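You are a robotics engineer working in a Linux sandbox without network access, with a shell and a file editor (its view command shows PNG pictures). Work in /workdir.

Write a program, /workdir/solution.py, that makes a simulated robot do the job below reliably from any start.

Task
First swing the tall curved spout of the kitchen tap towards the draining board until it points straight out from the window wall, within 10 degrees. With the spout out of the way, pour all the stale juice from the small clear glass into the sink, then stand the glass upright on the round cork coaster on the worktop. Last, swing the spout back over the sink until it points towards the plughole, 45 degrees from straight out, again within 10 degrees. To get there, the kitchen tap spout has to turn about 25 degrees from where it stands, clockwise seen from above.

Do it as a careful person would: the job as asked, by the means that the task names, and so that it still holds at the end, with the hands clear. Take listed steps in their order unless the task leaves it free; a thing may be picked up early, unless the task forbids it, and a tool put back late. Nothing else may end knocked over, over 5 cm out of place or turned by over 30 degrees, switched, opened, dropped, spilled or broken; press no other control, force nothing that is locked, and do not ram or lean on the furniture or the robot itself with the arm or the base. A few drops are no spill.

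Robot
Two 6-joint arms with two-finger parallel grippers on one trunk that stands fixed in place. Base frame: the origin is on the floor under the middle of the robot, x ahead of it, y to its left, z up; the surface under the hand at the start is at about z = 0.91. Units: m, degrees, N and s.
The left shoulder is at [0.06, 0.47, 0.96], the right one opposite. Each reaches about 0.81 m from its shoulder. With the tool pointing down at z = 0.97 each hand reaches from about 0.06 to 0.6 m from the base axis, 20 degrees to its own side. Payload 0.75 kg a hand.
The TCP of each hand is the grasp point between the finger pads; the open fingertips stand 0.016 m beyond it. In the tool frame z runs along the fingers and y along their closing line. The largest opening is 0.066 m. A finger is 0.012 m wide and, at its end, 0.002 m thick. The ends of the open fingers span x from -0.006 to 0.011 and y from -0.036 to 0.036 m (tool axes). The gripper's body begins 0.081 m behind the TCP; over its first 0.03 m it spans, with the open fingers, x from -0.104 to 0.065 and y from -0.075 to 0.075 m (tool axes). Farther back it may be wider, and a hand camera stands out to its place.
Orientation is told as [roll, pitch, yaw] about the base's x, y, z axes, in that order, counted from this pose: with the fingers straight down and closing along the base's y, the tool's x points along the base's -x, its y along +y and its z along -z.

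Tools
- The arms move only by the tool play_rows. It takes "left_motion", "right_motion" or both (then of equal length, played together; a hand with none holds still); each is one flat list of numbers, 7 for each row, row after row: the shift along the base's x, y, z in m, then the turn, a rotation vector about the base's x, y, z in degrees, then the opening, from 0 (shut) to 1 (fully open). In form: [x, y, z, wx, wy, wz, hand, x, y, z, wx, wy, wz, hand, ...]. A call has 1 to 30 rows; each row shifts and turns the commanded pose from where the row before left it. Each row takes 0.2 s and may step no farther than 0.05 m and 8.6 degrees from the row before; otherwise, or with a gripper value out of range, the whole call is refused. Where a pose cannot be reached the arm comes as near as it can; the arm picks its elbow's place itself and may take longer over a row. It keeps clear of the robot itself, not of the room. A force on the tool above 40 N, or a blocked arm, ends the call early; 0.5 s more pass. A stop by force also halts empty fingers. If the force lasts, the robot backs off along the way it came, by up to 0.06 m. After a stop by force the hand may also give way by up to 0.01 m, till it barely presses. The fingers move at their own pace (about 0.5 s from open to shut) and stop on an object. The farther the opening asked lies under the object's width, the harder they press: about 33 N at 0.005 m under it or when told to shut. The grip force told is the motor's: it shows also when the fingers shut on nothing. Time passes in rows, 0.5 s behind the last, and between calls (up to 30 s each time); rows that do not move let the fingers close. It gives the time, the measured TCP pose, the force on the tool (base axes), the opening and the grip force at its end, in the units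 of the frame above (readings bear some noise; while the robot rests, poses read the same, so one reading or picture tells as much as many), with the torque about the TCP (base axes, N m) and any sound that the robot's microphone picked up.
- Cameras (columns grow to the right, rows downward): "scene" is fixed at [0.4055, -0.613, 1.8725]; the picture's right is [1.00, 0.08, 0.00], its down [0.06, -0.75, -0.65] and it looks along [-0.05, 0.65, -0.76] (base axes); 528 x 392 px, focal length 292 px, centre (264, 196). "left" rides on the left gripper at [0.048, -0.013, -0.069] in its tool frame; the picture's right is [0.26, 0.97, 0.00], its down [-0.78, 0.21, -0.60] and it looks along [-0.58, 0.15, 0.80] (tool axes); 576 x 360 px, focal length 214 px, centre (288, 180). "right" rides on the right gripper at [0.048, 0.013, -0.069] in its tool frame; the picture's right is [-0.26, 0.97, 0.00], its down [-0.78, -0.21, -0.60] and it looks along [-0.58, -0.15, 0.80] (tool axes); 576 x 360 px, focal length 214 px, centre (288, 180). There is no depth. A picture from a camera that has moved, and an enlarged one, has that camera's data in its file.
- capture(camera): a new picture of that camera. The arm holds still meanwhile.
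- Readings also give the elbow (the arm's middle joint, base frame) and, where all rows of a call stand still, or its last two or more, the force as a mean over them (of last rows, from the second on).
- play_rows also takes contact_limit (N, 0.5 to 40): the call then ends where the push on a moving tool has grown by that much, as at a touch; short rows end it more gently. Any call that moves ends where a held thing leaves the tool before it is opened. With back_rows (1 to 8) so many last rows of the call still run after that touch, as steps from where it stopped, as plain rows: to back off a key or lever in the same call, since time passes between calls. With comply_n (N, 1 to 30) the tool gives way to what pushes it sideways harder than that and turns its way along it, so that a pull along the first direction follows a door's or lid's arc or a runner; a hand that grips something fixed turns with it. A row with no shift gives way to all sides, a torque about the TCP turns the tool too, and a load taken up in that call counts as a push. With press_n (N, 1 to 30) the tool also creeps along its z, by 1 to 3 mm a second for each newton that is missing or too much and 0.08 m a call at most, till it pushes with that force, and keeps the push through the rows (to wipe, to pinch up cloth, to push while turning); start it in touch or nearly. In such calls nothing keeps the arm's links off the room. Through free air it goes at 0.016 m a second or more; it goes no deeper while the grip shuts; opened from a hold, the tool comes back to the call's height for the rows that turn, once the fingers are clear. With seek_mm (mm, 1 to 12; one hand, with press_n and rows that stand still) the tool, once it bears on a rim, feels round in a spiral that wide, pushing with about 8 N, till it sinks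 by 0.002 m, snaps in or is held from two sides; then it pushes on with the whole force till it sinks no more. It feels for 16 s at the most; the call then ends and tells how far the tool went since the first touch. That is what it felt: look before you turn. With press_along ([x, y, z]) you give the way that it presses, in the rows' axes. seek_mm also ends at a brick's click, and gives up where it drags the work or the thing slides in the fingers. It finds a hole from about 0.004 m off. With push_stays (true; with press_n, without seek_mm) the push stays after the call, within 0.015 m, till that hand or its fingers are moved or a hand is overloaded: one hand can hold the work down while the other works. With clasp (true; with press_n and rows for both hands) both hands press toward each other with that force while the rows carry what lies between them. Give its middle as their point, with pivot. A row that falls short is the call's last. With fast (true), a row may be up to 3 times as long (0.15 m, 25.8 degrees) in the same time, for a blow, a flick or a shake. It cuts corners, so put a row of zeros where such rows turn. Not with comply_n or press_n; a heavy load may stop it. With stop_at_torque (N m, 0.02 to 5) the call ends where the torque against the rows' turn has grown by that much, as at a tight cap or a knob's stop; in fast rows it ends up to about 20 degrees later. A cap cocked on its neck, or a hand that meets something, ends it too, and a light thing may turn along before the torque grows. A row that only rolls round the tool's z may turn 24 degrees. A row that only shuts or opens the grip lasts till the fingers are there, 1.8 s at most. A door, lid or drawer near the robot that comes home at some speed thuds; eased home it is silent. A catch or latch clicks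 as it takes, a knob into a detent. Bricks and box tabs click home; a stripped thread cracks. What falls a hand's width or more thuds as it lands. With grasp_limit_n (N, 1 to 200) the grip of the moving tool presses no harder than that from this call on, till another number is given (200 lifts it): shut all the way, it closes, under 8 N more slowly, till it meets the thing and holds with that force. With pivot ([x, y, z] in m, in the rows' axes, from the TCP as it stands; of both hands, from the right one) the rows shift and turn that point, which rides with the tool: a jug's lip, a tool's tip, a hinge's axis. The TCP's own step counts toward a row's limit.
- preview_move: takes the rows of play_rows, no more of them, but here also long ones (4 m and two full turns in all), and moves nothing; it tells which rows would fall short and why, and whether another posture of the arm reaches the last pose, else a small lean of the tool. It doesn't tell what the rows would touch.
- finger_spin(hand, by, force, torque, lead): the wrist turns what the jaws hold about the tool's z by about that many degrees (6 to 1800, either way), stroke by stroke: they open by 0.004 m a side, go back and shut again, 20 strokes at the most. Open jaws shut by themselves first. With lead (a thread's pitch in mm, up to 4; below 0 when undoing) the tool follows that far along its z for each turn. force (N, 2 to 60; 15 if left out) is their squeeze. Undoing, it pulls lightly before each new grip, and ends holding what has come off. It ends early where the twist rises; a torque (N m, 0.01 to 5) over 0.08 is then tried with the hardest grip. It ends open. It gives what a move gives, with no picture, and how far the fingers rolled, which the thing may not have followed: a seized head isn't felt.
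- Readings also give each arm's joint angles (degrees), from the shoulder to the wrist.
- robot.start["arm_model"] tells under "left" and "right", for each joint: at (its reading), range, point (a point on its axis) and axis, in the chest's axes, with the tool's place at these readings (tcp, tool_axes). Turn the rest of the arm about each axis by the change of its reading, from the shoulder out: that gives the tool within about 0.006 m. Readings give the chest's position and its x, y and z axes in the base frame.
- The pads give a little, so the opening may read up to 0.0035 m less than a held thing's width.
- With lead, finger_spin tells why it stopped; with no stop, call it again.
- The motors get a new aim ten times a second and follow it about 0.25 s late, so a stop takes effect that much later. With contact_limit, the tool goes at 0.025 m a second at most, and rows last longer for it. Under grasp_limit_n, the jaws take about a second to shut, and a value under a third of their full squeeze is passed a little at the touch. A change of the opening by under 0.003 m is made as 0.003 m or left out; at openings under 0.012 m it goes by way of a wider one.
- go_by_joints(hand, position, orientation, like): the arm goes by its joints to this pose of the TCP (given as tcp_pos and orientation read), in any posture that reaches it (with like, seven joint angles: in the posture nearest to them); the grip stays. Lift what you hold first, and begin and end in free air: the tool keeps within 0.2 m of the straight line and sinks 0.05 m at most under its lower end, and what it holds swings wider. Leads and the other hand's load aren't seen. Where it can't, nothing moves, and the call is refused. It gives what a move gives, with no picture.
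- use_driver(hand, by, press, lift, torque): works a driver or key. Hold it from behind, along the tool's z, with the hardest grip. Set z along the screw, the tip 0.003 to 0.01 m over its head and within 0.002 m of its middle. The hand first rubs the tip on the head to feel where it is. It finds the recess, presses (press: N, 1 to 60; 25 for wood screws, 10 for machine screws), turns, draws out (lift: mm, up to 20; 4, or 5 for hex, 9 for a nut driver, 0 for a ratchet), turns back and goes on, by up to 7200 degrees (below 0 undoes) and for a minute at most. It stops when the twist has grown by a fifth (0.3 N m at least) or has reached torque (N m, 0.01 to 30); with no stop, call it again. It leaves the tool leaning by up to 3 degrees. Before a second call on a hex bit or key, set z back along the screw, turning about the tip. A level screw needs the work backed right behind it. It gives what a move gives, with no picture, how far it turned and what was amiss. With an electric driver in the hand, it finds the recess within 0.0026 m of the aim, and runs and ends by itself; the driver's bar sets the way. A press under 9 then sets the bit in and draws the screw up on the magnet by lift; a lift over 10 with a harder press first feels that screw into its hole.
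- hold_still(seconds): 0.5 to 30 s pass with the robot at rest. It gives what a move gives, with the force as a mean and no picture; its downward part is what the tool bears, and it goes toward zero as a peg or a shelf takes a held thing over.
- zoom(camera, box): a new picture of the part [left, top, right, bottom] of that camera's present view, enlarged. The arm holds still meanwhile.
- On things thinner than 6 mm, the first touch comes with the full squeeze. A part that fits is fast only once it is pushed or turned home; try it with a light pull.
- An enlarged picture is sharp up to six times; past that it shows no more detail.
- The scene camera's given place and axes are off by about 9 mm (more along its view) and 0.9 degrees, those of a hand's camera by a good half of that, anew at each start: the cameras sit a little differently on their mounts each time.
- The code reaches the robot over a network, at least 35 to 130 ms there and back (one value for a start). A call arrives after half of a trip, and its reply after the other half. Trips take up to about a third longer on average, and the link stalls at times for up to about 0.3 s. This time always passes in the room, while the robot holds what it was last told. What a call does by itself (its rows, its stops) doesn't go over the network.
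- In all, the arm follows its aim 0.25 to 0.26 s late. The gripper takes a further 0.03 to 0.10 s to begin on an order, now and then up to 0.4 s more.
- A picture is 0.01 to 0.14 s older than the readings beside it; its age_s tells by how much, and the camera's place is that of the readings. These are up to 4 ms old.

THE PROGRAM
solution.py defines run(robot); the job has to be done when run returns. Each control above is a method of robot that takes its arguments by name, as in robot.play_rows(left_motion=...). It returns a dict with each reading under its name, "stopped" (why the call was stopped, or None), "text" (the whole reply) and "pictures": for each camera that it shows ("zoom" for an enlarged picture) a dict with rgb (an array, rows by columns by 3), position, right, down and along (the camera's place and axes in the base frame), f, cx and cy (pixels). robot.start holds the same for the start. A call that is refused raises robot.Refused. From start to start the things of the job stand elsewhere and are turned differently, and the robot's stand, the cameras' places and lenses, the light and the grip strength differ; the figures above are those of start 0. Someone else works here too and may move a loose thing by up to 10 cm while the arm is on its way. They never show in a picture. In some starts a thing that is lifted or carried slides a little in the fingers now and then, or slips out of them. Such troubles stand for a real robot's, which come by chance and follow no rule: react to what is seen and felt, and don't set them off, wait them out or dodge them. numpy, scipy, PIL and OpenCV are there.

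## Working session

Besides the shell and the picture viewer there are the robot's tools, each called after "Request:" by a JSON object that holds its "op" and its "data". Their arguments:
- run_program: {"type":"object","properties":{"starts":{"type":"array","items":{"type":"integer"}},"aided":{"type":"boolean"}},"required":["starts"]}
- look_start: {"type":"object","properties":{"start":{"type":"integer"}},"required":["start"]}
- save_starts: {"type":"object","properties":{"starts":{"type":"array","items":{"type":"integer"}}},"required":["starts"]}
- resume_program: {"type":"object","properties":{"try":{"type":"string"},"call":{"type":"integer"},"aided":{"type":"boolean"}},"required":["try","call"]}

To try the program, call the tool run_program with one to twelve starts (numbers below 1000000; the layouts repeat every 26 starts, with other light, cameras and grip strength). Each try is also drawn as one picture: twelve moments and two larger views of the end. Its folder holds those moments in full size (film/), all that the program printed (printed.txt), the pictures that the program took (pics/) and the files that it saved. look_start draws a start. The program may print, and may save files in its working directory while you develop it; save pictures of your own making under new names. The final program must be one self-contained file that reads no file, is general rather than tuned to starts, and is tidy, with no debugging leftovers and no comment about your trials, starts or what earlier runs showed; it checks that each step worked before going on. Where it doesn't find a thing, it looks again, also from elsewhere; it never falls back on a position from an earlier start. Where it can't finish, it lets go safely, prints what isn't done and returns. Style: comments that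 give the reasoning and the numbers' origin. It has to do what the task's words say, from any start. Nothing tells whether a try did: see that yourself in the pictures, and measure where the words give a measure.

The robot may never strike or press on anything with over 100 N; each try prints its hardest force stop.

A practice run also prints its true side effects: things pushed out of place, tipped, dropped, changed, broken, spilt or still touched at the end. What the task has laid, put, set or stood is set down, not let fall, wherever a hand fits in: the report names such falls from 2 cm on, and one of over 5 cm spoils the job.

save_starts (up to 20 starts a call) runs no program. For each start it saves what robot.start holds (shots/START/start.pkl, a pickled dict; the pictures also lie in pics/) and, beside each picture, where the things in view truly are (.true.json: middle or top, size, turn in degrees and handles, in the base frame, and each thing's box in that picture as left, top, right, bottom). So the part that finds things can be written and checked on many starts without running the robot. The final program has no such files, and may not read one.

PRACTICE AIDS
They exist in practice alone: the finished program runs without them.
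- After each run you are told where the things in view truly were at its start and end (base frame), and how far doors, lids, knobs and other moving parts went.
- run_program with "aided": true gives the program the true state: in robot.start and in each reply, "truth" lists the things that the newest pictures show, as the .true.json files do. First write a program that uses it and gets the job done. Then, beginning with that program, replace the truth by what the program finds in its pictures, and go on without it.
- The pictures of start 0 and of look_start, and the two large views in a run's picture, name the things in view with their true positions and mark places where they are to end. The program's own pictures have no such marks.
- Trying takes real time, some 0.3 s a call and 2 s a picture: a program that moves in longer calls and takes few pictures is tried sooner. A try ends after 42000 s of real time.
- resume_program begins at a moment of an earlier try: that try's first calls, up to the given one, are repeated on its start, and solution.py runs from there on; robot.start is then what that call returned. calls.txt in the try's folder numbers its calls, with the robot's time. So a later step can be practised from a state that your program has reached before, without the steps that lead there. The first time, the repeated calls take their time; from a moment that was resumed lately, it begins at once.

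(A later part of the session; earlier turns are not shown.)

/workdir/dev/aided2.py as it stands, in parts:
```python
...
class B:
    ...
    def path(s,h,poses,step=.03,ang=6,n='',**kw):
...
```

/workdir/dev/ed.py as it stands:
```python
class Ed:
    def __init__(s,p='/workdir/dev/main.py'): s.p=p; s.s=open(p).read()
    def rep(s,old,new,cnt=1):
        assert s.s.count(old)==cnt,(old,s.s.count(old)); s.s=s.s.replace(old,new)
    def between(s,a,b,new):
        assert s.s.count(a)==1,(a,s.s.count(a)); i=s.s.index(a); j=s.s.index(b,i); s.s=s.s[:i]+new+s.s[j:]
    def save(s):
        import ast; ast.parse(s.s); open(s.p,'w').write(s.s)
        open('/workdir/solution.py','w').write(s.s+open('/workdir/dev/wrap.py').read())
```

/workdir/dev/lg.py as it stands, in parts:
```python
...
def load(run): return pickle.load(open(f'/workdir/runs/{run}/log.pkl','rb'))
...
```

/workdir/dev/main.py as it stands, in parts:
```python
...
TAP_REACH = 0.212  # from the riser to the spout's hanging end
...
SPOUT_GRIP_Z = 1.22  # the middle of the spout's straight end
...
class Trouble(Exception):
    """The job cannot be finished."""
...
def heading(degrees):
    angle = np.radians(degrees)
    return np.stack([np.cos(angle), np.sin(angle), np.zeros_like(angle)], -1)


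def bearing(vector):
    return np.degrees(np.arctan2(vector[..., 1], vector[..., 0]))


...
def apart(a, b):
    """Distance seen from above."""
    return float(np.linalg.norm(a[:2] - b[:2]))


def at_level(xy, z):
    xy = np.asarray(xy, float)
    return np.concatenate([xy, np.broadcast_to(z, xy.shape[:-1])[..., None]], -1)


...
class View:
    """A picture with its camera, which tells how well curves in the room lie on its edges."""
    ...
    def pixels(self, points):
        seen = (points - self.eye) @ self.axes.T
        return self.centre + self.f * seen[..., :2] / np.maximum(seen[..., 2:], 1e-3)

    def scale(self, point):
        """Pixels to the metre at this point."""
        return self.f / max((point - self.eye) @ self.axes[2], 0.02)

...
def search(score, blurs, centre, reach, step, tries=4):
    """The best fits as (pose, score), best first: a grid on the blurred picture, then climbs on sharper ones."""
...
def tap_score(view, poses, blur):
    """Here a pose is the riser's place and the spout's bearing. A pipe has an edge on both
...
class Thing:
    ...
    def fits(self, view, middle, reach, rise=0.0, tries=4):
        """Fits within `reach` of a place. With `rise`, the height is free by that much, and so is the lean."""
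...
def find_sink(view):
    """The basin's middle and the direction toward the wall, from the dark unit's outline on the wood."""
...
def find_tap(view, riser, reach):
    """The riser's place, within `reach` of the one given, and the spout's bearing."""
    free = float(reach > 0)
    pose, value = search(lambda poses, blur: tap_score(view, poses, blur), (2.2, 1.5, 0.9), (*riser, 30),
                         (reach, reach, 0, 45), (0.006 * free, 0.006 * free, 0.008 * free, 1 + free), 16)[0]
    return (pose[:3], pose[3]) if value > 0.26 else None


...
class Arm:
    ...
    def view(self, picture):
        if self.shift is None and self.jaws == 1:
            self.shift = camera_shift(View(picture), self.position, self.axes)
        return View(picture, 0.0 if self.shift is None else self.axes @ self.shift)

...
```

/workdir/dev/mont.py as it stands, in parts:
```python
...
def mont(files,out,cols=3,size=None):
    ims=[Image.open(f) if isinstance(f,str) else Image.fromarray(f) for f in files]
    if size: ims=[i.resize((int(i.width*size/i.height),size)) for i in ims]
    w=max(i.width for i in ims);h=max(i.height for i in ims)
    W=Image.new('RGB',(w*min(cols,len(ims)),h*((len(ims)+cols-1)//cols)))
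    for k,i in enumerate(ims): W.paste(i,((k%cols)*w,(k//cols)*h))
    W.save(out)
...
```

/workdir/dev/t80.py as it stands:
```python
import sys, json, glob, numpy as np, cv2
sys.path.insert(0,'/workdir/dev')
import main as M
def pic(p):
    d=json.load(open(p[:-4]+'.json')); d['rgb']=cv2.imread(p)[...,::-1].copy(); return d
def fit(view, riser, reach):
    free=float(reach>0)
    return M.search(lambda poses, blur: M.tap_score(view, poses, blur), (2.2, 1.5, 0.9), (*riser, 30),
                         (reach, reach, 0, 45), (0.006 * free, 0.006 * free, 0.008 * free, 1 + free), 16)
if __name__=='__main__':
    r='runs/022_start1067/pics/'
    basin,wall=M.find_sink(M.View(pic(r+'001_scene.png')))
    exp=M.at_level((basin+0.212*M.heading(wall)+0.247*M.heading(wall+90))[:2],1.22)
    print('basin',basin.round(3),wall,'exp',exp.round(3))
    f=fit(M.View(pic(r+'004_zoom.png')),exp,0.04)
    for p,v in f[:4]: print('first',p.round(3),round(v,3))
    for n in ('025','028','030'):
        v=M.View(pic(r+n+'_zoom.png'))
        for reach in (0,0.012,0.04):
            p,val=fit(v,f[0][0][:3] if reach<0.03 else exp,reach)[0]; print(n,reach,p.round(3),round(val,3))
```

```bash
cd /workdir && cat > dev/t81.py <<'EOF'
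import sys, glob, os, numpy as np
sys.path.insert(0,'/workdir/dev')
import main as M
from t80 import pic, fit
from multiprocessing import Pool
def one(d):
    r=d+'/pics/'
    names=sorted(os.path.basename(p)[:-4] for p in glob.glob(r+'*.png'))
    sv=M.View(pic(r+'001_scene.png'))
    basin,wall=M.find_sink(sv)
    exp=M.at_level((basin+0.212*M.heading(wall)+0.247*M.heading(wall+90))[:2],1.22)
    # zooms of the tap: the one before each run of left pictures, and after
    zs=[]
    for i,n in enumerate(names[3:],3):
        if n.endswith('zoom') and (names[i-1].endswith('left') or (i+1<len(names) and names[i+1].endswith('left'))): zs.append(n)
    out=f'{d[5:]} eye {sv.eye.round(2)} '
    first=None
    for n in zs:
        v=M.View(pic(r+n+'.png'))
        pf,vf=fit(v,exp,0.04)[0]
        if first is None:
            first=pf; out+=f'| {pf[3]-wall:.0f} {vf:.2f} '
        else:
            p0,v0=fit(v,first[:3],0)[0]
            out+=f'| fix {p0[3]-wall:.0f} {v0:.2f} free {pf[3]-wall:.0f} {vf:.2f} '
    return out
if __name__=='__main__':
    ds=sorted(glob.glob('runs/016_start*')+glob.glob('runs/02[12]_start*'))
    with Pool(2) as p:
        for o in p.imap(one,ds): print(o,flush=True)
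EOF
OMP_NUM_THREADS=1 OPENBLAS_NUM_THREADS=1 timeout 570 python dev/t81.py
```

```text
016_start1040 eye [-0.24  0.7   2.03] | 24 0.54 | fix 3 0.49 free 4 0.51 | fix 3 0.49 free 4 0.50 | fix 14 0.50 free 15 0.55 | fix 48 0.58 free 51 0.60 
016_start1041 eye [-0.23  0.52  1.67] | 26 0.48 | fix 4 0.42 free 5 0.44 | fix 4 0.42 free 5 0.44 | fix 44 0.47 free 45 0.47 
016_start1042 eye [-0.15  0.62  1.65] | 24 0.42 | fix 2 0.43 free 2 0.44 | fix 2 0.42 free 2 0.44 | fix 45 0.39 free 44 0.45 
016_start1043 eye [-0.15  0.65  1.62] | 25 0.44 | fix 3 0.33 free 3 0.38 | fix 3 0.31 free 4 0.36 | fix 46 0.35 free 40 0.39 
016_start1044 eye [-0.    0.55  1.83] | 26 0.53 | fix 3 0.42 free 3 0.49 | fix 3 0.42 free 3 0.49 | fix 45 0.55 free 43 0.60 
016_start1045 eye [0.   0.64 1.76] | 27 0.55 | fix 2 0.47 free 1 0.49 | fix 2 0.47 free 2 0.49 | fix 44 0.45 free 40 0.56 
016_start1046 eye [-0.06  0.53  1.82] | 25 0.57 | fix 4 0.48 free 3 0.48 | fix 4 0.49 free 3 0.49 | fix 45 0.55 free 45 0.59 
016_start1047 eye [0.04 0.63 1.75] | 29 0.58 | fix 3 0.44 free 2 0.51 | fix 3 0.45 free 2 0.52 | fix 47 0.49 free 43 0.55 
016_start1048 eye [-0.03  0.55  1.84] | 25 0.50 | fix 3 0.41 free 3 0.46 | fix 3 0.40 free 3 0.45 | fix 43 0.59 free 42 0.60 
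016_start1049 eye [-0.2   0.61  1.6 ] | 26 0.32 | fix 4 0.30 free 4 0.36 | fix 3 0.29 free 3 0.36 | fix 50 0.25 free 59 0.28 
016_start1050 eye [-0.09  0.36  1.9 ] | 26 0.54 | fix 5 0.44 free 5 0.46 | fix 5 0.45 free 5 0.46 | fix 48 0.57 free 46 0.61 
016_start1051 eye [0.14 0.5  1.89] | 25 0.47 | fix 2 0.39 free 2 0.40 | fix 2 0.38 free 2 0.40 | fix 42 0.45 free 44 0.48 
021_start1052 eye [ 0.56 -0.64  1.84] | 26 0.64 | fix 4 0.61 free 2 0.64 | fix 4 0.61 free 2 0.64 | fix 43 0.61 free 43 0.64 
021_start1053 eye [0.05 0.53 1.87] | 26 0.50 | fix 4 0.42 free 3 0.44 | fix 4 0.43 free 4 0.46 | fix 45 0.48 free 43 0.54 
021_start1054 eye [-0.22  0.44  1.75] | 26 0.47 | fix 3 0.45 free 3 0.46 | fix 3 0.46 free 3 0.47 | fix 46 0.43 free 47 0.46 
021_start1055 eye [-0.02  0.53  1.85] | 26 0.54 | fix 4 0.47 free 4 0.49 | fix 3 0.47 free 4 0.50 | fix 45 0.59 free 43 0.61 
021_start1056 eye [0.58 0.79 1.66] | 24 0.60 | fix 3 0.53 free 3 0.59 | fix -0 0.53 free 3 0.59 | fix 46 0.55 free 45 0.56 
021_start1057 eye [-0.22  0.39  1.8 ] | 27 0.52 | fix 3 0.40 free 2 0.48 | fix 2 0.39 free 2 0.47 | fix 46 0.56 free 46 0.59 
021_start1058 eye [0.06 0.63 1.77] | 28 0.55 | fix 4 0.50 free 3 0.52 | fix 4 0.50 free 5 0.52 | fix 46 0.52 free 44 0.58 
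021_start1059 eye [ 0.55 -0.67  1.8 ] | 26 0.67 | fix 5 0.65 free 1 0.65 | fix 5 0.65 free 2 0.65 | fix 43 0.58 free 43 0.63 
021_start1060 eye [-0.25  0.73  2.03] | 26 0.56 | fix 4 0.46 free 4 0.50 | fix 4 0.46 free 4 0.51 | fix 46 0.54 free 43 0.61 
021_start1061 eye [0.02 0.69 1.72] | 29 0.57 | fix 6 0.56 free 4 0.58 | fix 5 0.56 free 4 0.58 | fix 50 0.45 free 44 0.60 
021_start1062 eye [-0.37  0.71  1.94] | 26 0.59 | fix 3 0.54 free 3 0.55 | fix 3 0.54 free 3 0.56 | fix 43 0.52 free 42 0.56 
021_start1063 eye [-0.09  0.35  1.9 ] | 25 0.53 | fix 2 0.37 free 0 0.41 | fix 2 0.37 free -0 0.42 | fix 43 0.57 free 41 0.60 
022_start1064 eye [-0.05  0.62  1.75] | 26 0.58 | fix 3 0.50 free 4 0.52 | fix 3 0.50 free 4 0.52 | fix 44 0.56 free 43 0.60 
022_start1065 eye [0.24 0.61 1.87] | 25 0.43 | fix 4 0.38 free 5 0.43 | fix 4 0.38 free 5 0.43 | fix 44 0.44 free 44 0.45 
022_start1066 eye [-0.16  0.55  1.69] | 25 0.50 | fix 4 0.46 free 4 0.50 | fix 4 0.46 free 3 0.50 | fix 43 0.45 free 50 0.49 
022_start1067 eye [0.9  0.47 1.8 ] | 25 0.33 | fix 4 0.25 free 4 0.34 
022_start1068 eye [-0.16  0.61  1.66] | 25 0.47 | fix 4 0.43 free 4 0.48 | fix 4 0.42 free 4 0.49 | fix 49 0.40 free 48 0.43 
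022_start1069 eye [-0.1   0.39  1.88] | 26 0.51 | fix 3 0.39 free 3 0.41 | fix 3 0.38 free 2 0.42 | fix 45 0.47 free 43 0.53 
022_start1070 eye [-0.25  0.5   1.67] | 27 0.50 | fix 5 0.40 free 5 0.47 | fix 4 0.41 free 5 0.47 | fix 47 0.47 free 48 0.50 
022_start1071 eye [-0.18  0.43  1.81] | 26 0.47 | fix 3 0.43 free 3 0.46 | fix 3 0.43 free -8 0.46 | fix 46 0.45 free 42 0.51 
022_start1072 eye [-0.2   0.52  1.72] | 25 0.50 | fix 4 0.44 free 3 0.49 | fix 4 0.44 free 3 0.49 | fix 46 0.46 free 46 0.47 
022_start1073 eye [-0.19  0.58  1.6 ] | 25 0.40 | fix 3 0.35 free 3 0.41 | fix 3 0.35 free 3 0.39 | fix 44 0.35 free 45 0.37 
022_start1074 eye [0.16 0.58 1.9 ] | 26 0.42 | fix 3 0.34 free 2 0.35 | fix 3 0.34 free 3 0.35 | fix 44 0.40 free 47 0.44 
022_start1075 eye [-0.16  0.46  1.79] | 27 0.55 | fix 4 0.47 free 4 0.47 | fix 4 0.47 free 4 0.47 | fix 47 0.53 free 46 0.54 
```

Request:
{"op": "save_starts", "data": {"starts": [2000,2001,2002,2003,2004,2005,2006,2007,2008,2009,2010,2011,2012,2013,2014,2015,2016,2017,2018,2019]}}

```text
shots/2000: start.pkl, pics/000_scene.true.json, pics/000_right.true.json, pics/000_left.true.json
shots/2001: start.pkl, pics/000_scene.true.json, pics/000_right.true.json, pics/000_left.true.json
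shots/2002: start.pkl, pics/000_scene.true.json, pics/000_right.true.json, pics/000_left.true.json
shots/2003: start.pkl, pics/000_scene.true.json, pics/000_right.true.json, pics/000_left.true.json
shots/2004: start.pkl, pics/000_scene.true.json, pics/000_right.true.json, pics/000_left.true.json
shots/2005: start.pkl, pics/000_scene.true.json, pics/000_right.true.json, pics/000_left.true.json
shots/2006: start.pkl, pics/000_scene.true.json, pics/000_right.true.json, pics/000_left.true.json
shots/2007: start.pkl, pics/000_scene.true.json, pics/000_right.true.json, pics/000_left.true.json
shots/2008: start.pkl, pics/000_scene.true.json, pics/000_right.true.json, pics/000_left.true.json
shots/2009: start.pkl, pics/000_scene.true.json, pics/000_right.true.json, pics/000_left.true.json
shots/2010: start.pkl, pics/000_scene.true.json, pics/000_right.true.json, pics/000_left.true.json
shots/2011: start.pkl, pics/000_scene.true.json, pics/000_right.true.json, pics/000_left.true.json
shots/2012: start.pkl, pics/000_scene.true.json, pics/000_right.true.json, pics/000_left.true.json
shots/2013: start.pkl, pics/000_scene.true.json, pics/000_right.true.json, pics/000_left.true.json
shots/2014: start.pkl, pics/000_scene.true.json, pics/000_right.true.json, pics/000_left.true.json
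shots/2015: start.pkl, pics/000_scene.true.json, pics/000_right.true.json, pics/000_left.true.json
shots/2016: start.pkl, pics/000_scene.true.json, pics/000_right.true.json, pics/000_left.true.json
shots/2017: start.pkl, pics/000_scene.true.json, pics/000_right.true.json, pics/000_left.true.json
shots/2018: start.pkl, pics/000_scene.true.json, pics/000_right.true.json, pics/000_left.true.json
shots/2019: start.pkl, pics/000_scene.true.json, pics/000_right.true.json, pics/000_left.true.json
```

```bash
cd /workdir && ls shots | tr '\n' ' '; ls shots/0 shots/0/pics
```

```text
0 1 10 11 12 13 14 15 16 17 18 19 2 20 2000 2001 2002 2003 2004 2005 2006 2007 2008 2009 2010 2011 2012 2013 2014 2015 2016 2017 2018 2019 21 22 23 24 25 26 27 28 29 3 30 31 32 33 34 35 36 37 38 39 4 5 6 7 8 9 shots/0:
pics
start.pkl

shots/0/pics:
000_left.json
000_left.png
000_left.true.json
000_right.json
000_right.png
000_right.true.json
000_scene.json
000_scene.png
000_scene.true.json
```

Request:
{"op": "save_starts", "data": {"starts": [2020,2021,2022,2023,2024,2025,2026,2027,2028,2029,2030,2031,2032,2033,2034,2035,2036,2037,2038,2039]}}

```text
shots/2020: start.pkl, pics/000_scene.true.json, pics/000_right.true.json, pics/000_left.true.json
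shots/2021: start.pkl, pics/000_scene.true.json, pics/000_right.true.json, pics/000_left.true.json
shots/2022: start.pkl, pics/000_scene.true.json, pics/000_right.true.json, pics/000_left.true.json
shots/2023: start.pkl, pics/000_scene.true.json, pics/000_right.true.json, pics/000_left.true.json
shots/2024: start.pkl, pics/000_scene.true.json, pics/000_right.true.json, pics/000_left.true.json
shots/2025: start.pkl, pics/000_scene.true.json, pics/000_right.true.json, pics/000_left.true.json
shots/2026: start.pkl, pics/000_scene.true.json, pics/000_right.true.json, pics/000_left.true.json
shots/2027: start.pkl, pics/000_scene.true.json, pics/000_right.true.json, pics/000_left.true.json
shots/2028: start.pkl, pics/000_scene.true.json, pics/000_right.true.json, pics/000_left.true.json
shots/2029: start.pkl, pics/000_scene.true.json, pics/000_right.true.json, pics/000_left.true.json
shots/2030: start.pkl, pics/000_scene.true.json, pics/000_right.true.json, pics/000_left.true.json
shots/2031: start.pkl, pics/000_scene.true.json, pics/000_right.true.json, pics/000_left.true.json
shots/2032: start.pkl, pics/000_scene.true.json, pics/000_right.true.json, pics/000_left.true.json
shots/2033: start.pkl, pics/000_scene.true.json, pics/000_right.true.json, pics/000_left.true.json
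shots/2034: start.pkl, pics/000_scene.true.json, pics/000_right.true.json, pics/000_left.true.json
shots/2035: start.pkl, pics/000_scene.true.json, pics/000_right.true.json, pics/000_left.true.json
shots/2036: start.pkl, pics/000_scene.true.json, pics/000_right.true.json, pics/000_left.true.json
shots/2037: start.pkl, pics/000_scene.true.json, pics/000_right.true.json, pics/000_left.true.json
shots/2038: start.pkl, pics/000_scene.true.json, pics/000_right.true.json, pics/000_left.true.json
shots/2039: start.pkl, pics/000_scene.true.json, pics/000_right.true.json, pics/000_left.true.json
```

Request:
{"op": "save_starts", "data": {"starts": [2040,2041,2042,2043,2044,2045,2046,2047,2048,2049,2050,2051,2052,2053,2054,2055,2056,2057,2058,2059]}}

```text
shots/2040: start.pkl, pics/000_scene.true.json, pics/000_right.true.json, pics/000_left.true.json
shots/2041: start.pkl, pics/000_scene.true.json, pics/000_right.true.json, pics/000_left.true.json
shots/2042: start.pkl, pics/000_scene.true.json, pics/000_right.true.json, pics/000_left.true.json
shots/2043: start.pkl, pics/000_scene.true.json, pics/000_right.true.json, pics/000_left.true.json
shots/2044: start.pkl, pics/000_scene.true.json, pics/000_right.true.json, pics/000_left.true.json
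shots/2045: start.pkl, pics/000_scene.true.json, pics/000_right.true.json, pics/000_left.true.json
shots/2046: start.pkl, pics/000_scene.true.json, pics/000_right.true.json, pics/000_left.true.json
shots/2047: start.pkl, pics/000_scene.true.json, pics/000_right.true.json, pics/000_left.true.json
shots/2048: start.pkl, pics/000_scene.true.json, pics/000_right.true.json, pics/000_left.true.json
shots/2049: start.pkl, pics/000_scene.true.json, pics/000_right.true.json, pics/000_left.true.json
shots/2050: start.pkl, pics/000_scene.true.json, pics/000_right.true.json, pics/000_left.true.json
shots/2051: start.pkl, pics/000_scene.true.json, pics/000_right.true.json, pics/000_left.true.json
shots/2052: start.pkl, pics/000_scene.true.json, pics/000_right.true.json, pics/000_left.true.json
shots/2053: start.pkl, pics/000_scene.true.json, pics/000_right.true.json, pics/000_left.true.json
shots/2054: start.pkl, pics/000_scene.true.json, pics/000_right.true.json, pics/000_left.true.json
shots/2055: start.pkl, pics/000_scene.true.json, pics/000_right.true.json, pics/000_left.true.json
shots/2056: start.pkl, pics/000_scene.true.json, pics/000_right.true.json, pics/000_left.true.json
shots/2057: start.pkl, pics/000_scene.true.json, pics/000_right.true.json, pics/000_left.true.json
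shots/2058: start.pkl, pics/000_scene.true.json, pics/000_right.true.json, pics/000_left.true.json
shots/2059: start.pkl, pics/000_scene.true.json, pics/000_right.true.json, pics/000_left.true.json
```

Request:
{"op": "save_starts", "data": {"starts": [2060,2061,2062,2063,2064,2065,2066,2067,2068,2069,2070,2071,2072,2073,2074,2075,2076,2077,2078,2079]}}

```text
shots/2060: start.pkl, pics/000_scene.true.json, pics/000_right.true.json, pics/000_left.true.json
shots/2061: start.pkl, pics/000_scene.true.json, pics/000_right.true.json, pics/000_left.true.json
shots/2062: start.pkl, pics/000_scene.true.json, pics/000_right.true.json, pics/000_left.true.json
shots/2063: start.pkl, pics/000_scene.true.json, pics/000_right.true.json, pics/000_left.true.json
shots/2064: start.pkl, pics/000_scene.true.json, pics/000_right.true.json, pics/000_left.true.json
shots/2065: start.pkl, pics/000_scene.true.json, pics/000_right.true.json, pics/000_left.true.json
shots/2066: start.pkl, pics/000_scene.true.json, pics/000_right.true.json, pics/000_left.true.json
shots/2067: start.pkl, pics/000_scene.true.json, pics/000_right.true.json, pics/000_left.true.json
shots/2068: start.pkl, pics/000_scene.true.json, pics/000_right.true.json, pics/000_left.true.json
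shots/2069: start.pkl, pics/000_scene.true.json, pics/000_right.true.json, pics/000_left.true.json
shots/2070: start.pkl, pics/000_scene.true.json, pics/000_right.true.json, pics/000_left.true.json
shots/2071: start.pkl, pics/000_scene.true.json, pics/000_right.true.json, pics/000_left.true.json
shots/2072: start.pkl, pics/000_scene.true.json, pics/000_right.true.json, pics/000_left.true.json
shots/2073: start.pkl, pics/000_scene.true.json, pics/000_right.true.json, pics/000_left.true.json
shots/2074: start.pkl, pics/000_scene.true.json, pics/000_right.true.json, pics/000_left.true.json
shots/2075: start.pkl, pics/000_scene.true.json, pics/000_right.true.json, pics/000_left.true.json
shots/2076: start.pkl, pics/000_scene.true.json, pics/000_right.true.json, pics/000_left.true.json
shots/2077: start.pkl, pics/000_scene.true.json, pics/000_right.true.json, pics/000_left.true.json
shots/2078: start.pkl, pics/000_scene.true.json, pics/000_right.true.json, pics/000_left.true.json
shots/2079: start.pkl, pics/000_scene.true.json, pics/000_right.true.json, pics/000_left.true.json
```

Request:
{"op": "save_starts", "data": {"starts": [2080,2081,2082,2083,2084,2085,2086,2087,2088,2089,2090,2091,2092,2093,2094,2095,2096,2097,2098,2099]}}

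```text
shots/2080: start.pkl, pics/000_scene.true.json, pics/000_right.true.json, pics/000_left.true.json
shots/2081: start.pkl, pics/000_scene.true.json, pics/000_right.true.json, pics/000_left.true.json
shots/2082: start.pkl, pics/000_scene.true.json, pics/000_right.true.json, pics/000_left.true.json
shots/2083: start.pkl, pics/000_scene.true.json, pics/000_right.true.json, pics/000_left.true.json
shots/2084: start.pkl, pics/000_scene.true.json, pics/000_right.true.json, pics/000_left.true.json
shots/2085: start.pkl, pics/000_scene.true.json, pics/000_right.true.json, pics/000_left.true.json
shots/2086: start.pkl, pics/000_scene.true.json, pics/000_right.true.json, pics/000_left.true.json
shots/2087: start.pkl, pics/000_scene.true.json, pics/000_right.true.json, pics/000_left.true.json
shots/2088: start.pkl, pics/000_scene.true.json, pics/000_right.true.json, pics/000_left.true.json
shots/2089: start.pkl, pics/000_scene.true.json, pics/000_right.true.json, pics/000_left.true.json
shots/2090: start.pkl, pics/000_scene.true.json, pics/000_right.true.json, pics/000_left.true.json
shots/2091: start.pkl, pics/000_scene.true.json, pics/000_right.true.json, pics/000_left.true.json
shots/2092: start.pkl, pics/000_scene.true.json, pics/000_right.true.json, pics/000_left.true.json
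shots/2093: start.pkl, pics/000_scene.true.json, pics/000_right.true.json, pics/000_left.true.json
shots/2094: start.pkl, pics/000_scene.true.json, pics/000_right.true.json, pics/000_left.true.json
shots/2095: start.pkl, pics/000_scene.true.json, pics/000_right.true.json, pics/000_left.true.json
shots/2096: start.pkl, pics/000_scene.true.json, pics/000_right.true.json, pics/000_left.true.json
shots/2097: start.pkl, pics/000_scene.true.json, pics/000_right.true.json, pics/000_left.true.json
shots/2098: start.pkl, pics/000_scene.true.json, pics/000_right.true.json, pics/000_left.true.json
shots/2099: start.pkl, pics/000_scene.true.json, pics/000_right.true.json, pics/000_left.true.json
```

Request:
{"op": "save_starts", "data": {"starts": [2100,2101,2102,2103,2104,2105,2106,2107,2108,2109,2110,2111,2112,2113,2114,2115,2116,2117,2118,2119]}}

```text
shots/2100: start.pkl, pics/000_scene.true.json, pics/000_right.true.json, pics/000_left.true.json
shots/2101: start.pkl, pics/000_scene.true.json, pics/000_right.true.json, pics/000_left.true.json
shots/2102: start.pkl, pics/000_scene.true.json, pics/000_right.true.json, pics/000_left.true.json
shots/2103: start.pkl, pics/000_scene.true.json, pics/000_right.true.json, pics/000_left.true.json
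shots/2104: start.pkl, pics/000_scene.true.json, pics/000_right.true.json, pics/000_left.true.json
shots/2105: start.pkl, pics/000_scene.true.json, pics/000_right.true.json, pics/000_left.true.json
shots/2106: start.pkl, pics/000_scene.true.json, pics/000_right.true.json, pics/000_left.true.json
shots/2107: start.pkl, pics/000_scene.true.json, pics/000_right.true.json, pics/000_left.true.json
shots/2108: start.pkl, pics/000_scene.true.json, pics/000_right.true.json, pics/000_left.true.json
shots/2109: start.pkl, pics/000_scene.true.json, pics/000_right.true.json, pics/000_left.true.json
shots/2110: start.pkl, pics/000_scene.true.json, pics/000_right.true.json, pics/000_left.true.json
shots/2111: start.pkl, pics/000_scene.true.json, pics/000_right.true.json, pics/000_left.true.json
shots/2112: start.pkl, pics/000_scene.true.json, pics/000_right.true.json, pics/000_left.true.json
shots/2113: start.pkl, pics/000_scene.true.json, pics/000_right.true.json, pics/000_left.true.json
shots/2114: start.pkl, pics/000_scene.true.json, pics/000_right.true.json, pics/000_left.true.json
shots/2115: start.pkl, pics/000_scene.true.json, pics/000_right.true.json, pics/000_left.true.json
shots/2116: start.pkl, pics/000_scene.true.json, pics/000_right.true.json, pics/000_left.true.json
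shots/2117: start.pkl, pics/000_scene.true.json, pics/000_right.true.json, pics/000_left.true.json
shots/2118: start.pkl, pics/000_scene.true.json, pics/000_right.true.json, pics/000_left.true.json
shots/2119: start.pkl, pics/000_scene.true.json, pics/000_right.true.json, pics/000_left.true.json
```

Request:
{"op": "save_starts", "data": {"starts": [2120,2121,2122,2123,2124,2125,2126,2127,2128,2129,2130,2131,2132,2133,2134,2135,2136,2137,2138,2139]}}

```text
shots/2120: start.pkl, pics/000_scene.true.json, pics/000_right.true.json, pics/000_left.true.json
shots/2121: start.pkl, pics/000_scene.true.json, pics/000_right.true.json, pics/000_left.true.json
shots/2122: start.pkl, pics/000_scene.true.json, pics/000_right.true.json, pics/000_left.true.json
shots/2123: start.pkl, pics/000_scene.true.json, pics/000_right.true.json, pics/000_left.true.json
shots/2124: start.pkl, pics/000_scene.true.json, pics/000_right.true.json, pics/000_left.true.json
shots/2125: start.pkl, pics/000_scene.true.json, pics/000_right.true.json, pics/000_left.true.json
shots/2126: start.pkl, pics/000_scene.true.json, pics/000_right.true.json, pics/000_left.true.json
shots/2127: start.pkl, pics/000_scene.true.json, pics/000_right.true.json, pics/000_left.true.json
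shots/2128: start.pkl, pics/000_scene.true.json, pics/000_right.true.json, pics/000_left.true.json
shots/2129: start.pkl, pics/000_scene.true.json, pics/000_right.true.json, pics/000_left.true.json
shots/2130: start.pkl, pics/000_scene.true.json, pics/000_right.true.json, pics/000_left.true.json
shots/2131: start.pkl, pics/000_scene.true.json, pics/000_right.true.json, pics/000_left.true.json
shots/2132: start.pkl, pics/000_scene.true.json, pics/000_right.true.json, pics/000_left.true.json
shots/2133: start.pkl, pics/000_scene.true.json, pics/000_right.true.json, pics/000_left.true.json
shots/2134: start.pkl, pics/000_scene.true.json, pics/000_right.true.json, pics/000_left.true.json
shots/2135: start.pkl, pics/000_scene.true.json, pics/000_right.true.json, pics/000_left.true.json
shots/2136: start.pkl, pics/000_scene.true.json, pics/000_right.true.json, pics/000_left.true.json
shots/2137: start.pkl, pics/000_scene.true.json, pics/000_right.true.json, pics/000_left.true.json
shots/2138: start.pkl, pics/000_scene.true.json, pics/000_right.true.json, pics/000_left.true.json
shots/2139: start.pkl, pics/000_scene.true.json, pics/000_right.true.json, pics/000_left.true.json
```

```bash
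cd /workdir && python -c "
import json; d=json.load(open('shots/2000/pics/000_scene.true.json')); print(str(d)[:700])"
cat > dev/t82.py <<'EOF'
import sys, glob, os, json, pickle, numpy as np, cv2
sys.path.insert(0,'/workdir/dev')
import main as M
from t80 import fit
from multiprocessing import Pool
cv2.setNumThreads(1)
def things(s):
    d=json.load(open(f'shots/{s}/pics/000_scene.true.json'))
    if isinstance(d,dict): d=d.get('things',d)
    return d
def fakezoom(p,view,point,hh):
    half=np.clip(hh*view.scale(point)/view.size[1],0.05,0.5)*view.size
    mid=np.clip(view.pixels(point),half,view.size-half)
    l,t,r,b=[int(e) for e in (*(mid-half),*(mid+half))]
    k=view.size[1]/(b-t)
    A=np.array([[k,0,-k*l+(k-1)/2],[0,k,-k*t+(k-1)/2]])
    q=dict(p); q['rgb']=cv2.warpAffine(np.asarray(p['rgb']),A,tuple(view.size),flags=cv2.INTER_CUBIC)
    q['f']=p['f']*k; q['cx']=(p['cx']-l)*k; q['cy']=(p['cy']-t)*k
    return M.View(q)
def one(s):
    st=pickle.load(open(f'shots/{s}/start.pkl','rb')); p=st['pictures']['scene']; v=M.View(p)
    o=dict(s=s,eye=v.eye,f=v.f)
    keep={}
    real=M.search
    def spy(*a,**k):
        r=real(*a,**k); keep['r']=r; return r
    M.search=spy; sink=M.find_sink(v); M.search=real
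    pose,val=keep['r'][0]; o['sink']=(pose,val,keep['r'][1])
    basin,wall=M.at_level(pose[:2],M.DECK),pose[2]
    exp=M.at_level((basin+0.212*M.heading(wall)+0.247*M.heading(wall+90))[:2],1.22)
    z=fakezoom(p,v,exp-M.TAP_REACH*0.4*M.heading(wall+25)-0.03*M.UP,0.29)
    o['tap']=fit(z,exp,0.04)[0]; o['exp']=exp
    mid=np.array([0.06+0.42,-0.47+0.15,0.91])
    for n,T in (('coaster',M.COASTER),('glass',M.FULL_GLASS)):
        o[n]=T.fits(v,M.at_level(mid[:2],T.level),(0.25,0.45),tries=6)
    return o
if __name__=='__main__':
    with Pool(2) as p: R=p.map(one,range(2000,2140),1)
    pickle.dump(R,open('dev/t82.pkl','wb'))
EOF
OMP_NUM_THREADS=1 OPENBLAS_NUM_THREADS=1 timeout 570 python dev/t82.py
```

```text
{'time_s': 0.0, 'things': [{'name': 'kitchen tap spout', 'centre': [0.696, 0.309, 1.279], 'handles': [[0.582, 0.256, 1.28]], 'moves': 'turns', 'axis': [0.0, 0.0, 1.0], 'pivot': [0.772, 0.345, 1.007], 'now': 25.0, 'shut_open': [0.0, 60.0], 'box': [40, 208, 204, 392]}, {'name': 'small glass', 'centre': [0.303, -0.205, 0.948], 'size': [0.06, 0.06, 0.075], 'yaw': -42.0, 'tilt': 0, 'foot_top_z': [0.91, 0.985], 'box': [196, 161, 220, 196]}, {'name': 'kitchen sink', 'top': [0.56, 0.098, 0.748], 'size': [0.4, 0.27], 'yaw': -90.0, 'box': [79, 223, 307, 392]}, {'name': 'coaster', 'centre': [0.368, -0.398, 0.913], 'size': [0.09, 0.09, 0.006], 'yaw': 25.0, 'tilt': 0, 'foot_top_z': [0.91, 0.916], 'box': 
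```

```bash
cd /workdir && cat > dev/t83.py <<'EOF'
import sys,pickle,json,numpy as np
sys.path.insert(0,'dev'); import main as M
R=pickle.load(open('dev/t82.pkl','rb'))
rows=[]
true=np.array([.772,.345,0])-0.212*M.heading(25.)
for o in R:
    T={t['name']:t for t in json.load(open(f"shots/{o['s']}/pics/000_scene.true.json"))['things']}
    sp,sv,s2=o['sink']; tp,tv=o['tap']
    seen=(tp[:3]+o['exp'])/2-0.212*M.heading(tp[3])
    def rank(n,name):
        if name not in T: return (-2,0,0)
        c=np.array(T[name]['centre'])
        for i,(p,v) in enumerate(o[n]):
            if M.apart(p,c)<0.05: return (i,v,M.apart(p,c))
        return (-1,0,0)
    rows.append((o['s'],*o['eye'],o['f'],sv,M.apart(sp,np.array([.56,.098])),sp[2],tv,tp[3]-sp[2]-25,M.apart(seen,true),*rank('coaster','coaster'),*rank('glass','small glass')))
A=np.array(rows); np.set_printoptions(precision=3,suppress=True,linewidth=200)
names='s ex ey ez f sinkv sinkerr wall tapv taperr griperr crank cv cerr grank gv gerr'.split()
for i,n in enumerate(names[1:],1): print(n,np.percentile(A[:,i],[0,2,10,50,90,98,100]))
bad=(A[:,5]<0.45)|(A[:,6]>0.045)|(A[:,8]<0.33)|(abs(A[:,9])>6)|(A[:,10]>0.045)|(A[:,11]!=0)|(A[:,14]!=0)|(A[:,12]<0.2)|(A[:,15]<0.2)
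print(' '.join(names))
for r in A[bad]: print(int(r[0]),' '.join(f'{x:.2f}' if abs(x)>0.1 else f'{x:.3f}' for x in r[1:]))
EOF
python dev/t83.py
```

```text
ex [-0.517 -0.411 -0.241  0.038  0.709  0.813  0.855]
ey [-0.922 -0.833 -0.715  0.568  0.752  0.898  1.008]
ez [1.593 1.603 1.65  1.797 1.925 2.081 2.11 ]
f [268.8   283.908 310.94  422.85  538.5   538.5   538.5  ]
sinkv [0.418 0.457 0.487 0.547 0.701 0.723 0.747]
sinkerr [0.001 0.002 0.007 0.019 0.031 0.04  0.066]
wall [-1.32  -1.125 -0.93  -0.015  0.599  1.125  1.305]
tapv [0.369 0.406 0.433 0.515 0.582 0.606 0.696]
taperr [-3.816 -2.599 -1.728  0.134  2.329  4.022  6.425]
griperr [0.001 0.003 0.006 0.017 0.032 0.044 0.097]
crank [-1.   -0.22  0.    0.    0.    0.    3.  ]
cv [0.    0.236 0.41  0.506 0.606 0.642 0.648]
cerr [0.    0.001 0.005 0.02  0.033 0.04  0.048]
grank [-1.  0.  0.  0.  0.  2.  2.]
gv [0.    0.187 0.338 0.404 0.465 0.484 0.524]
gerr [0.    0.003 0.007 0.019 0.031 0.044 0.049]
s ex ey ez f sinkv sinkerr wall tapv taperr griperr crank cv cerr grank gv gerr
2000 0.74 0.65 1.75 481.30 0.43 0.023 -0.18 0.42 0.99 0.016 0.000 0.58 0.019 0.000 0.47 0.017
2001 0.81 0.65 1.71 445.00 0.51 0.018 -0.015 0.48 -1.87 0.021 0.000 0.58 0.023 -1.00 0.000 0.000
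2004 -0.025 0.44 1.89 434.20 0.57 0.009 -0.55 0.52 0.50 0.021 0.000 0.58 0.005 2.00 0.33 0.008
2006 -0.10 0.38 1.88 403.90 0.54 0.020 -0.55 0.55 -0.025 0.017 0.000 0.61 0.018 2.00 0.38 0.006
2032 -0.039 0.54 1.82 436.10 0.55 0.009 0.16 0.53 -0.20 0.006 0.000 0.59 0.016 1.00 0.36 0.016
2039 0.71 -0.84 2.09 410.40 0.66 0.033 0.38 0.58 1.97 0.028 0.000 0.45 0.027 1.00 0.39 0.028
2044 0.68 0.68 1.75 484.60 0.49 0.007 0.95 0.41 -1.42 0.003 -1.00 0.000 0.000 0.000 0.34 0.012
2048 0.56 -0.72 1.76 309.50 0.70 0.005 -0.75 0.51 4.75 0.028 0.000 0.52 0.003 1.00 0.17 0.010
2059 0.84 0.64 1.69 434.00 0.46 0.043 0.000 0.46 -0.068 0.028 -1.00 0.000 0.000 0.000 0.20 0.032
2063 -0.28 0.92 1.81 538.50 0.53 0.066 0.78 0.46 6.42 0.097 -1.00 0.000 0.000 -1.00 0.000 0.000
2090 0.26 0.57 1.91 487.80 0.47 0.009 0.55 0.41 -0.65 0.006 0.000 0.64 0.017 1.00 0.34 0.013
2092 0.029 -0.53 1.87 304.50 0.64 0.030 1.30 0.45 -2.41 0.054 0.000 0.48 0.026 2.00 0.32 0.024
2103 -0.28 0.69 2.04 538.50 0.53 0.032 0.000 0.53 3.68 0.048 0.000 0.46 0.030 0.000 0.38 0.028
2123 0.058 -0.50 1.90 323.80 0.66 0.028 -0.18 0.51 0.032 0.033 0.000 0.46 0.022 2.00 0.19 0.015
2125 0.74 0.71 1.69 447.50 0.54 0.010 -0.20 0.50 -3.82 0.012 2.00 0.30 0.018 0.000 0.48 0.012
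2134 -0.32 0.90 1.80 538.50 0.42 0.030 -0.30 0.58 0.89 0.008 0.000 0.53 0.031 0.000 0.42 0.017
2136 0.30 -0.62 1.89 268.80 0.69 0.012 -0.37 0.46 -0.82 0.033 3.00 0.30 0.033 0.000 0.40 0.014
```

```bash
cd /workdir && python - <<'EOF'
import sys,cv2,json,pickle,numpy as np
sys.path.insert(0,'dev'); from mont import mont; import main as M
ims=[]
R={o['s']:o for o in pickle.load(open('dev/t82.pkl','rb'))}
np.set_printoptions(precision=3,suppress=True)
for s in (2001,2044,2059,2063,2048,2123):
    im=cv2.imread(f'shots/{s}/pics/000_scene.png')[...,::-1].copy()
    for t in json.load(open(f'shots/{s}/pics/000_scene.true.json'))['things']:
        if t['name'] in('coaster','small glass'):
            b=t['box']; cv2.rectangle(im,(b[0]-3,b[1]-3),(b[2]+3,b[3]+3),(0,255,0),1)
            if s==2063: print(t['name'],t['centre'])
    cv2.putText(im,str(s),(5,20),0,0.7,(255,0,255),2); ims.append(im)
o=R[2063]; print(o['sink'][0],o['tap'],o['exp'],o['coaster'][0],o['glass'][0])
mont(ims,'pics/a.png',3)
EOF
```

```text
small glass [0.312, -0.188, 0.948]
coaster [0.411, -0.315, 0.913]
[0.588 0.038 0.78 ] (array([ 0.85 ,  0.302,  1.223, 32.205]), 0.4607799024520483) [0.796 0.287 1.22 ] (array([ 0.451, -0.391,  0.916,  0.   ,  0.   ,  0.04 ]), 0.4988507651590474) (array([ 0.349, -0.256,  0.91 ,  0.   ,  0.   ,  0.035]), 0.4449198610009636)
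```

View /workdir/pics/a.png

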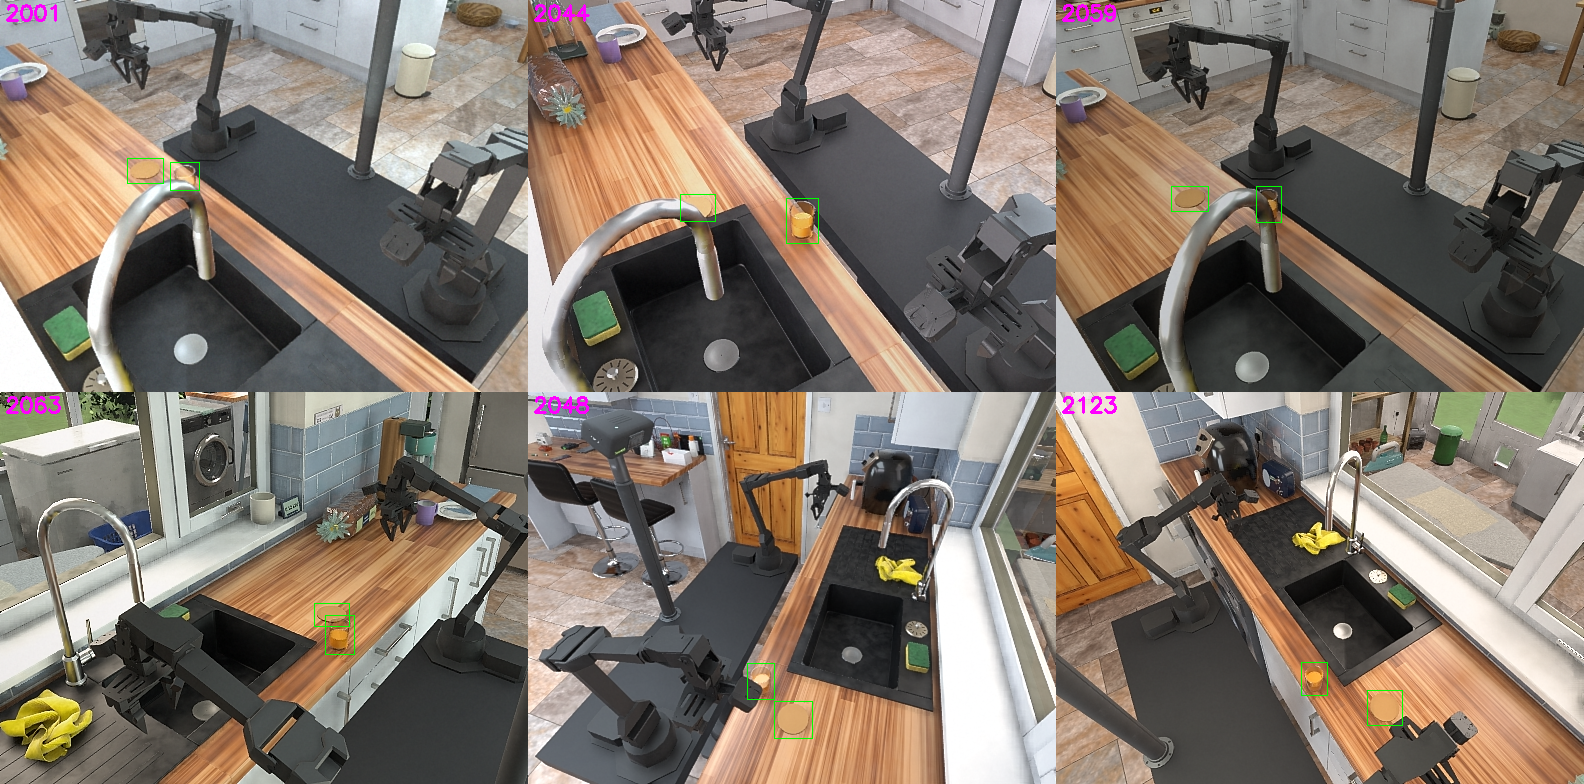

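```bash
cd /workdir && cat > dev/t84.py <<'EOF'
import sys, glob, os, numpy as np, pickle
sys.path.insert(0,'/workdir/dev')
import main as M
from t80 import pic, fit
from multiprocessing import Pool
def one(d):
    r=d+'/pics/'
    names=sorted(os.path.basename(p)[:-4] for p in glob.glob(r+'*.png'))
    sv=M.View(pic(r+'001_scene.png'))
    basin,wall=M.find_sink(sv)
    exp=M.at_level((basin+0.212*M.heading(wall)+0.247*M.heading(wall+90))[:2],1.22)
    zs=[n for i,n in enumerate(names) if i>=3 and n.endswith('zoom') and (names[i-1].endswith('left') or (i+1<len(names) and names[i+1].endswith('left')))]
    first=fit(M.View(pic(r+zs[0]+'.png')),exp,0.04)[0]
    out=[]
    for n in zs[1:]:
        v=M.View(pic(r+n+'.png')); ang=np.arange(-15,75.1,0.5)
        sc=M.tap_score(v,np.column_stack([np.tile(first[0][:3],(len(ang),1)),ang]),0.9)
        b=np.argmax(sc); far=np.abs(ang-ang[b])>10
        out.append((d[5:],n,ang[b]-wall,sc[b],sc[far].max(),np.median(sc),first[1]))
    return out
if __name__=='__main__':
    ds=sorted(glob.glob('runs/016_start*')+glob.glob('runs/02[12]_start*'))
    with Pool(2) as p: R=sum(p.map(one,ds,1),[])
    A=np.array([r[2:] for r in R]); np.set_printoptions(precision=3,suppress=True)
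    for i,n in ((1,'best'),(2,'best wrong'),(3,'median')): print(n,np.percentile(A[:,i],[0,5,50,95,100]))
    print('best/median',np.percentile(A[:,1]/A[:,3],[0,5,50,95,100]),'wrong/median',np.percentile(A[:,2]/A[:,3],[0,5,50,95,100]))
    for r in sorted(R,key=lambda r:r[3])[:7]: print(r[0],r[1],np.round(r[2:],2))
    for r in sorted(R,key=lambda r:r[3]-r[4])[:7]: print('close',r[0],r[1],np.round(r[2:],2))
EOF
OMP_NUM_THREADS=1 OPENBLAS_NUM_THREADS=1 timeout 570 python dev/t84.py
```

```text
best [0.247 0.327 0.448 0.59  0.651]
best wrong [0.058 0.152 0.259 0.385 0.499]
median [0.031 0.131 0.216 0.295 0.31 ]
best/median [1.505 1.781 2.072 2.945 8.905] wrong/median [1.049 1.086 1.183 1.58  1.877]
016_start1049 109_zoom [50.58  0.25  0.22  0.14  0.32]
022_start1067 025_zoom [3.34 0.27 0.06 0.03 0.33]
016_start1049 091_zoom [3.58 0.28 0.11 0.1  0.32]
016_start1049 022_zoom [3.58 0.29 0.11 0.1  0.32]
016_start1043 114_zoom [2.98 0.31 0.15 0.13 0.44]
016_start1043 022_zoom [2.98 0.32 0.18 0.15 0.44]
022_start1074 026_zoom [2.76 0.34 0.18 0.15 0.42]
close 016_start1049 109_zoom [50.58  0.25  0.22  0.14  0.32]
close 022_start1068 114_zoom [49.04  0.39  0.33  0.2   0.47]
close 016_start1045 112_zoom [45.84  0.47  0.38  0.27  0.55]
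close 022_start1074 121_zoom [43.76  0.39  0.31  0.17  0.42]
close 016_start1043 131_zoom [45.98  0.35  0.25  0.18  0.44]
close 016_start1047 114_zoom [46.88  0.49  0.39  0.29  0.58]
close 021_start1061 116_zoom [48.8   0.45  0.34  0.3   0.57]
```

```bash
cd /workdir && cp dev/main.py dev/main_022.py && python - <<'EOF'
import sys; sys.path.insert(0,'dev')
from ed import Ed
e=Ed()
e.rep('''def find_tap(view, riser, reach):
    """The riser's place, within `reach` of the one given, and the spout's bearing."""
    free = float(reach > 0)
    pose, value = search(lambda poses, blur: tap_score(view, poses, blur), (2.2, 1.5, 0.9), (*riser, 30),
                         (reach, reach, 0, 45), (0.006 * free, 0.006 * free, 0.008 * free, 1 + free), 16)[0]
    return (pose[:3], pose[3]) if value > 0.26 else None
''','''def find_tap(view, riser):
    """The riser's place, near the one given, and the spout's bearing."""
    pose, value = search(lambda poses, blur: tap_score(view, poses, blur), (2.2, 1.5, 0.9), (*riser, 30),
                         (0.04, 0.04, 0, 45), (0.006, 0.006, 0.008, 2), 16)[0]
    return (pose[:3], pose[3]) if value > 0.26 else None


def find_swing(view, riser):
    """As find_tap, with the riser known. The riser scores at every bearing, so the best one has to stand out."""
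    bearings = np.arange(-15, 75, 0.5)  # the swivel's travel, with room for the picture's error
    scores = tap_score(view, np.column_stack([np.tile(riser, (len(bearings), 1)), bearings]), 0.9)
    return (riser, bearings[np.argmax(scores)]) if scores.max() > 1.45 * np.median(scores) else None
''')
e.rep('''find_tap(view, expected, 0.04) if self.riser is None else find_tap(view, self.riser, 0.0)''','''find_tap(view, expected) if self.riser is None else find_swing(view, self.riser)''')
e.rep('''                return at_level(((self.riser + expected) / 2 - TAP_REACH * heading(self.toward))[:2], SPOUT_GRIP_Z)
        raise Trouble("the tap's spout is not to be seen")
''','''                return at_level(((self.riser + expected) / 2 - TAP_REACH * heading(self.toward))[:2], SPOUT_GRIP_Z)
        if lost:
            raise Trouble("the tap's spout is not to be seen")
        # The angle is then what the task gives, or what the hand has led the spout to while it felt it between
        # the fingers. The place only tells the hand's camera where to look; nothing is gripped unseen.
        self.toward = self.wall + self.spout
        return expected - TAP_REACH * heading(self.toward)
''')
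e.save()
EOF
cp dev/main.py solution.py
cat > dev/t85.py <<'EOF'
import sys, glob, os, numpy as np
sys.path.insert(0,'/workdir/dev')
import main as M
from t80 import pic
from multiprocessing import Pool
def one(d):
    r=d+'/pics/'
    names=sorted(os.path.basename(p)[:-4] for p in glob.glob(r+'*.png'))
    basin,wall=M.find_sink(M.View(pic(r+'001_scene.png')))
    exp=M.at_level((basin+0.212*M.heading(wall)+0.247*M.heading(wall+90))[:2],1.22)
    zs=[n for i,n in enumerate(names) if i>=3 and n.endswith('zoom') and (names[i-1].endswith('left') or (i+1<len(names) and names[i+1].endswith('left')))]
    first=M.find_tap(M.View(pic(r+zs[0]+'.png')),exp)
    return d[-4:],[None if t is None else round(t[1]-wall) for t in (M.find_swing(M.View(pic(r+n+'.png')),first[0]) for n in zs[1:])]
if __name__=='__main__':
    ds=sorted(glob.glob('runs/016_start*')+glob.glob('runs/02[12]_start*'))
    with Pool(2) as p: print(' '.join(f'{a}{b}' for a,b in p.map(one,ds,1)).replace(', ',','))
EOF
OMP_NUM_THREADS=1 OPENBLAS_NUM_THREADS=1 timeout 570 python dev/t85.py
```

```text
1040[4,4,14,48] 1041[4,4,44] 1042[2,2,45] 1043[3,3,46] 1044[3,3,45] 1045[2,2,46] 1046[4,4,45] 1047[3,3,47] 1048[3,3,43] 1049[4,4,51] 1050[5,5,48] 1051[3,3,42] 1052[4,4,43] 1053[4,4,45] 1054[3,3,46] 1055[4,4,45] 1056[0,0,46] 1057[3,3,46] 1058[4,4,47] 1059[5,5,43] 1060[4,4,46] 1061[5,5,49] 1062[3,3,44] 1063[2,2,43] 1064[4,4,44] 1065[4,4,45] 1066[3,3,42] 1067[3] 1068[4,4,49] 1069[3,3,45] 1070[5,5,47] 1071[3,3,46] 1072[4,4,46] 1073[3,3,44] 1074[3,3,44] 1075[4,4,47]
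```

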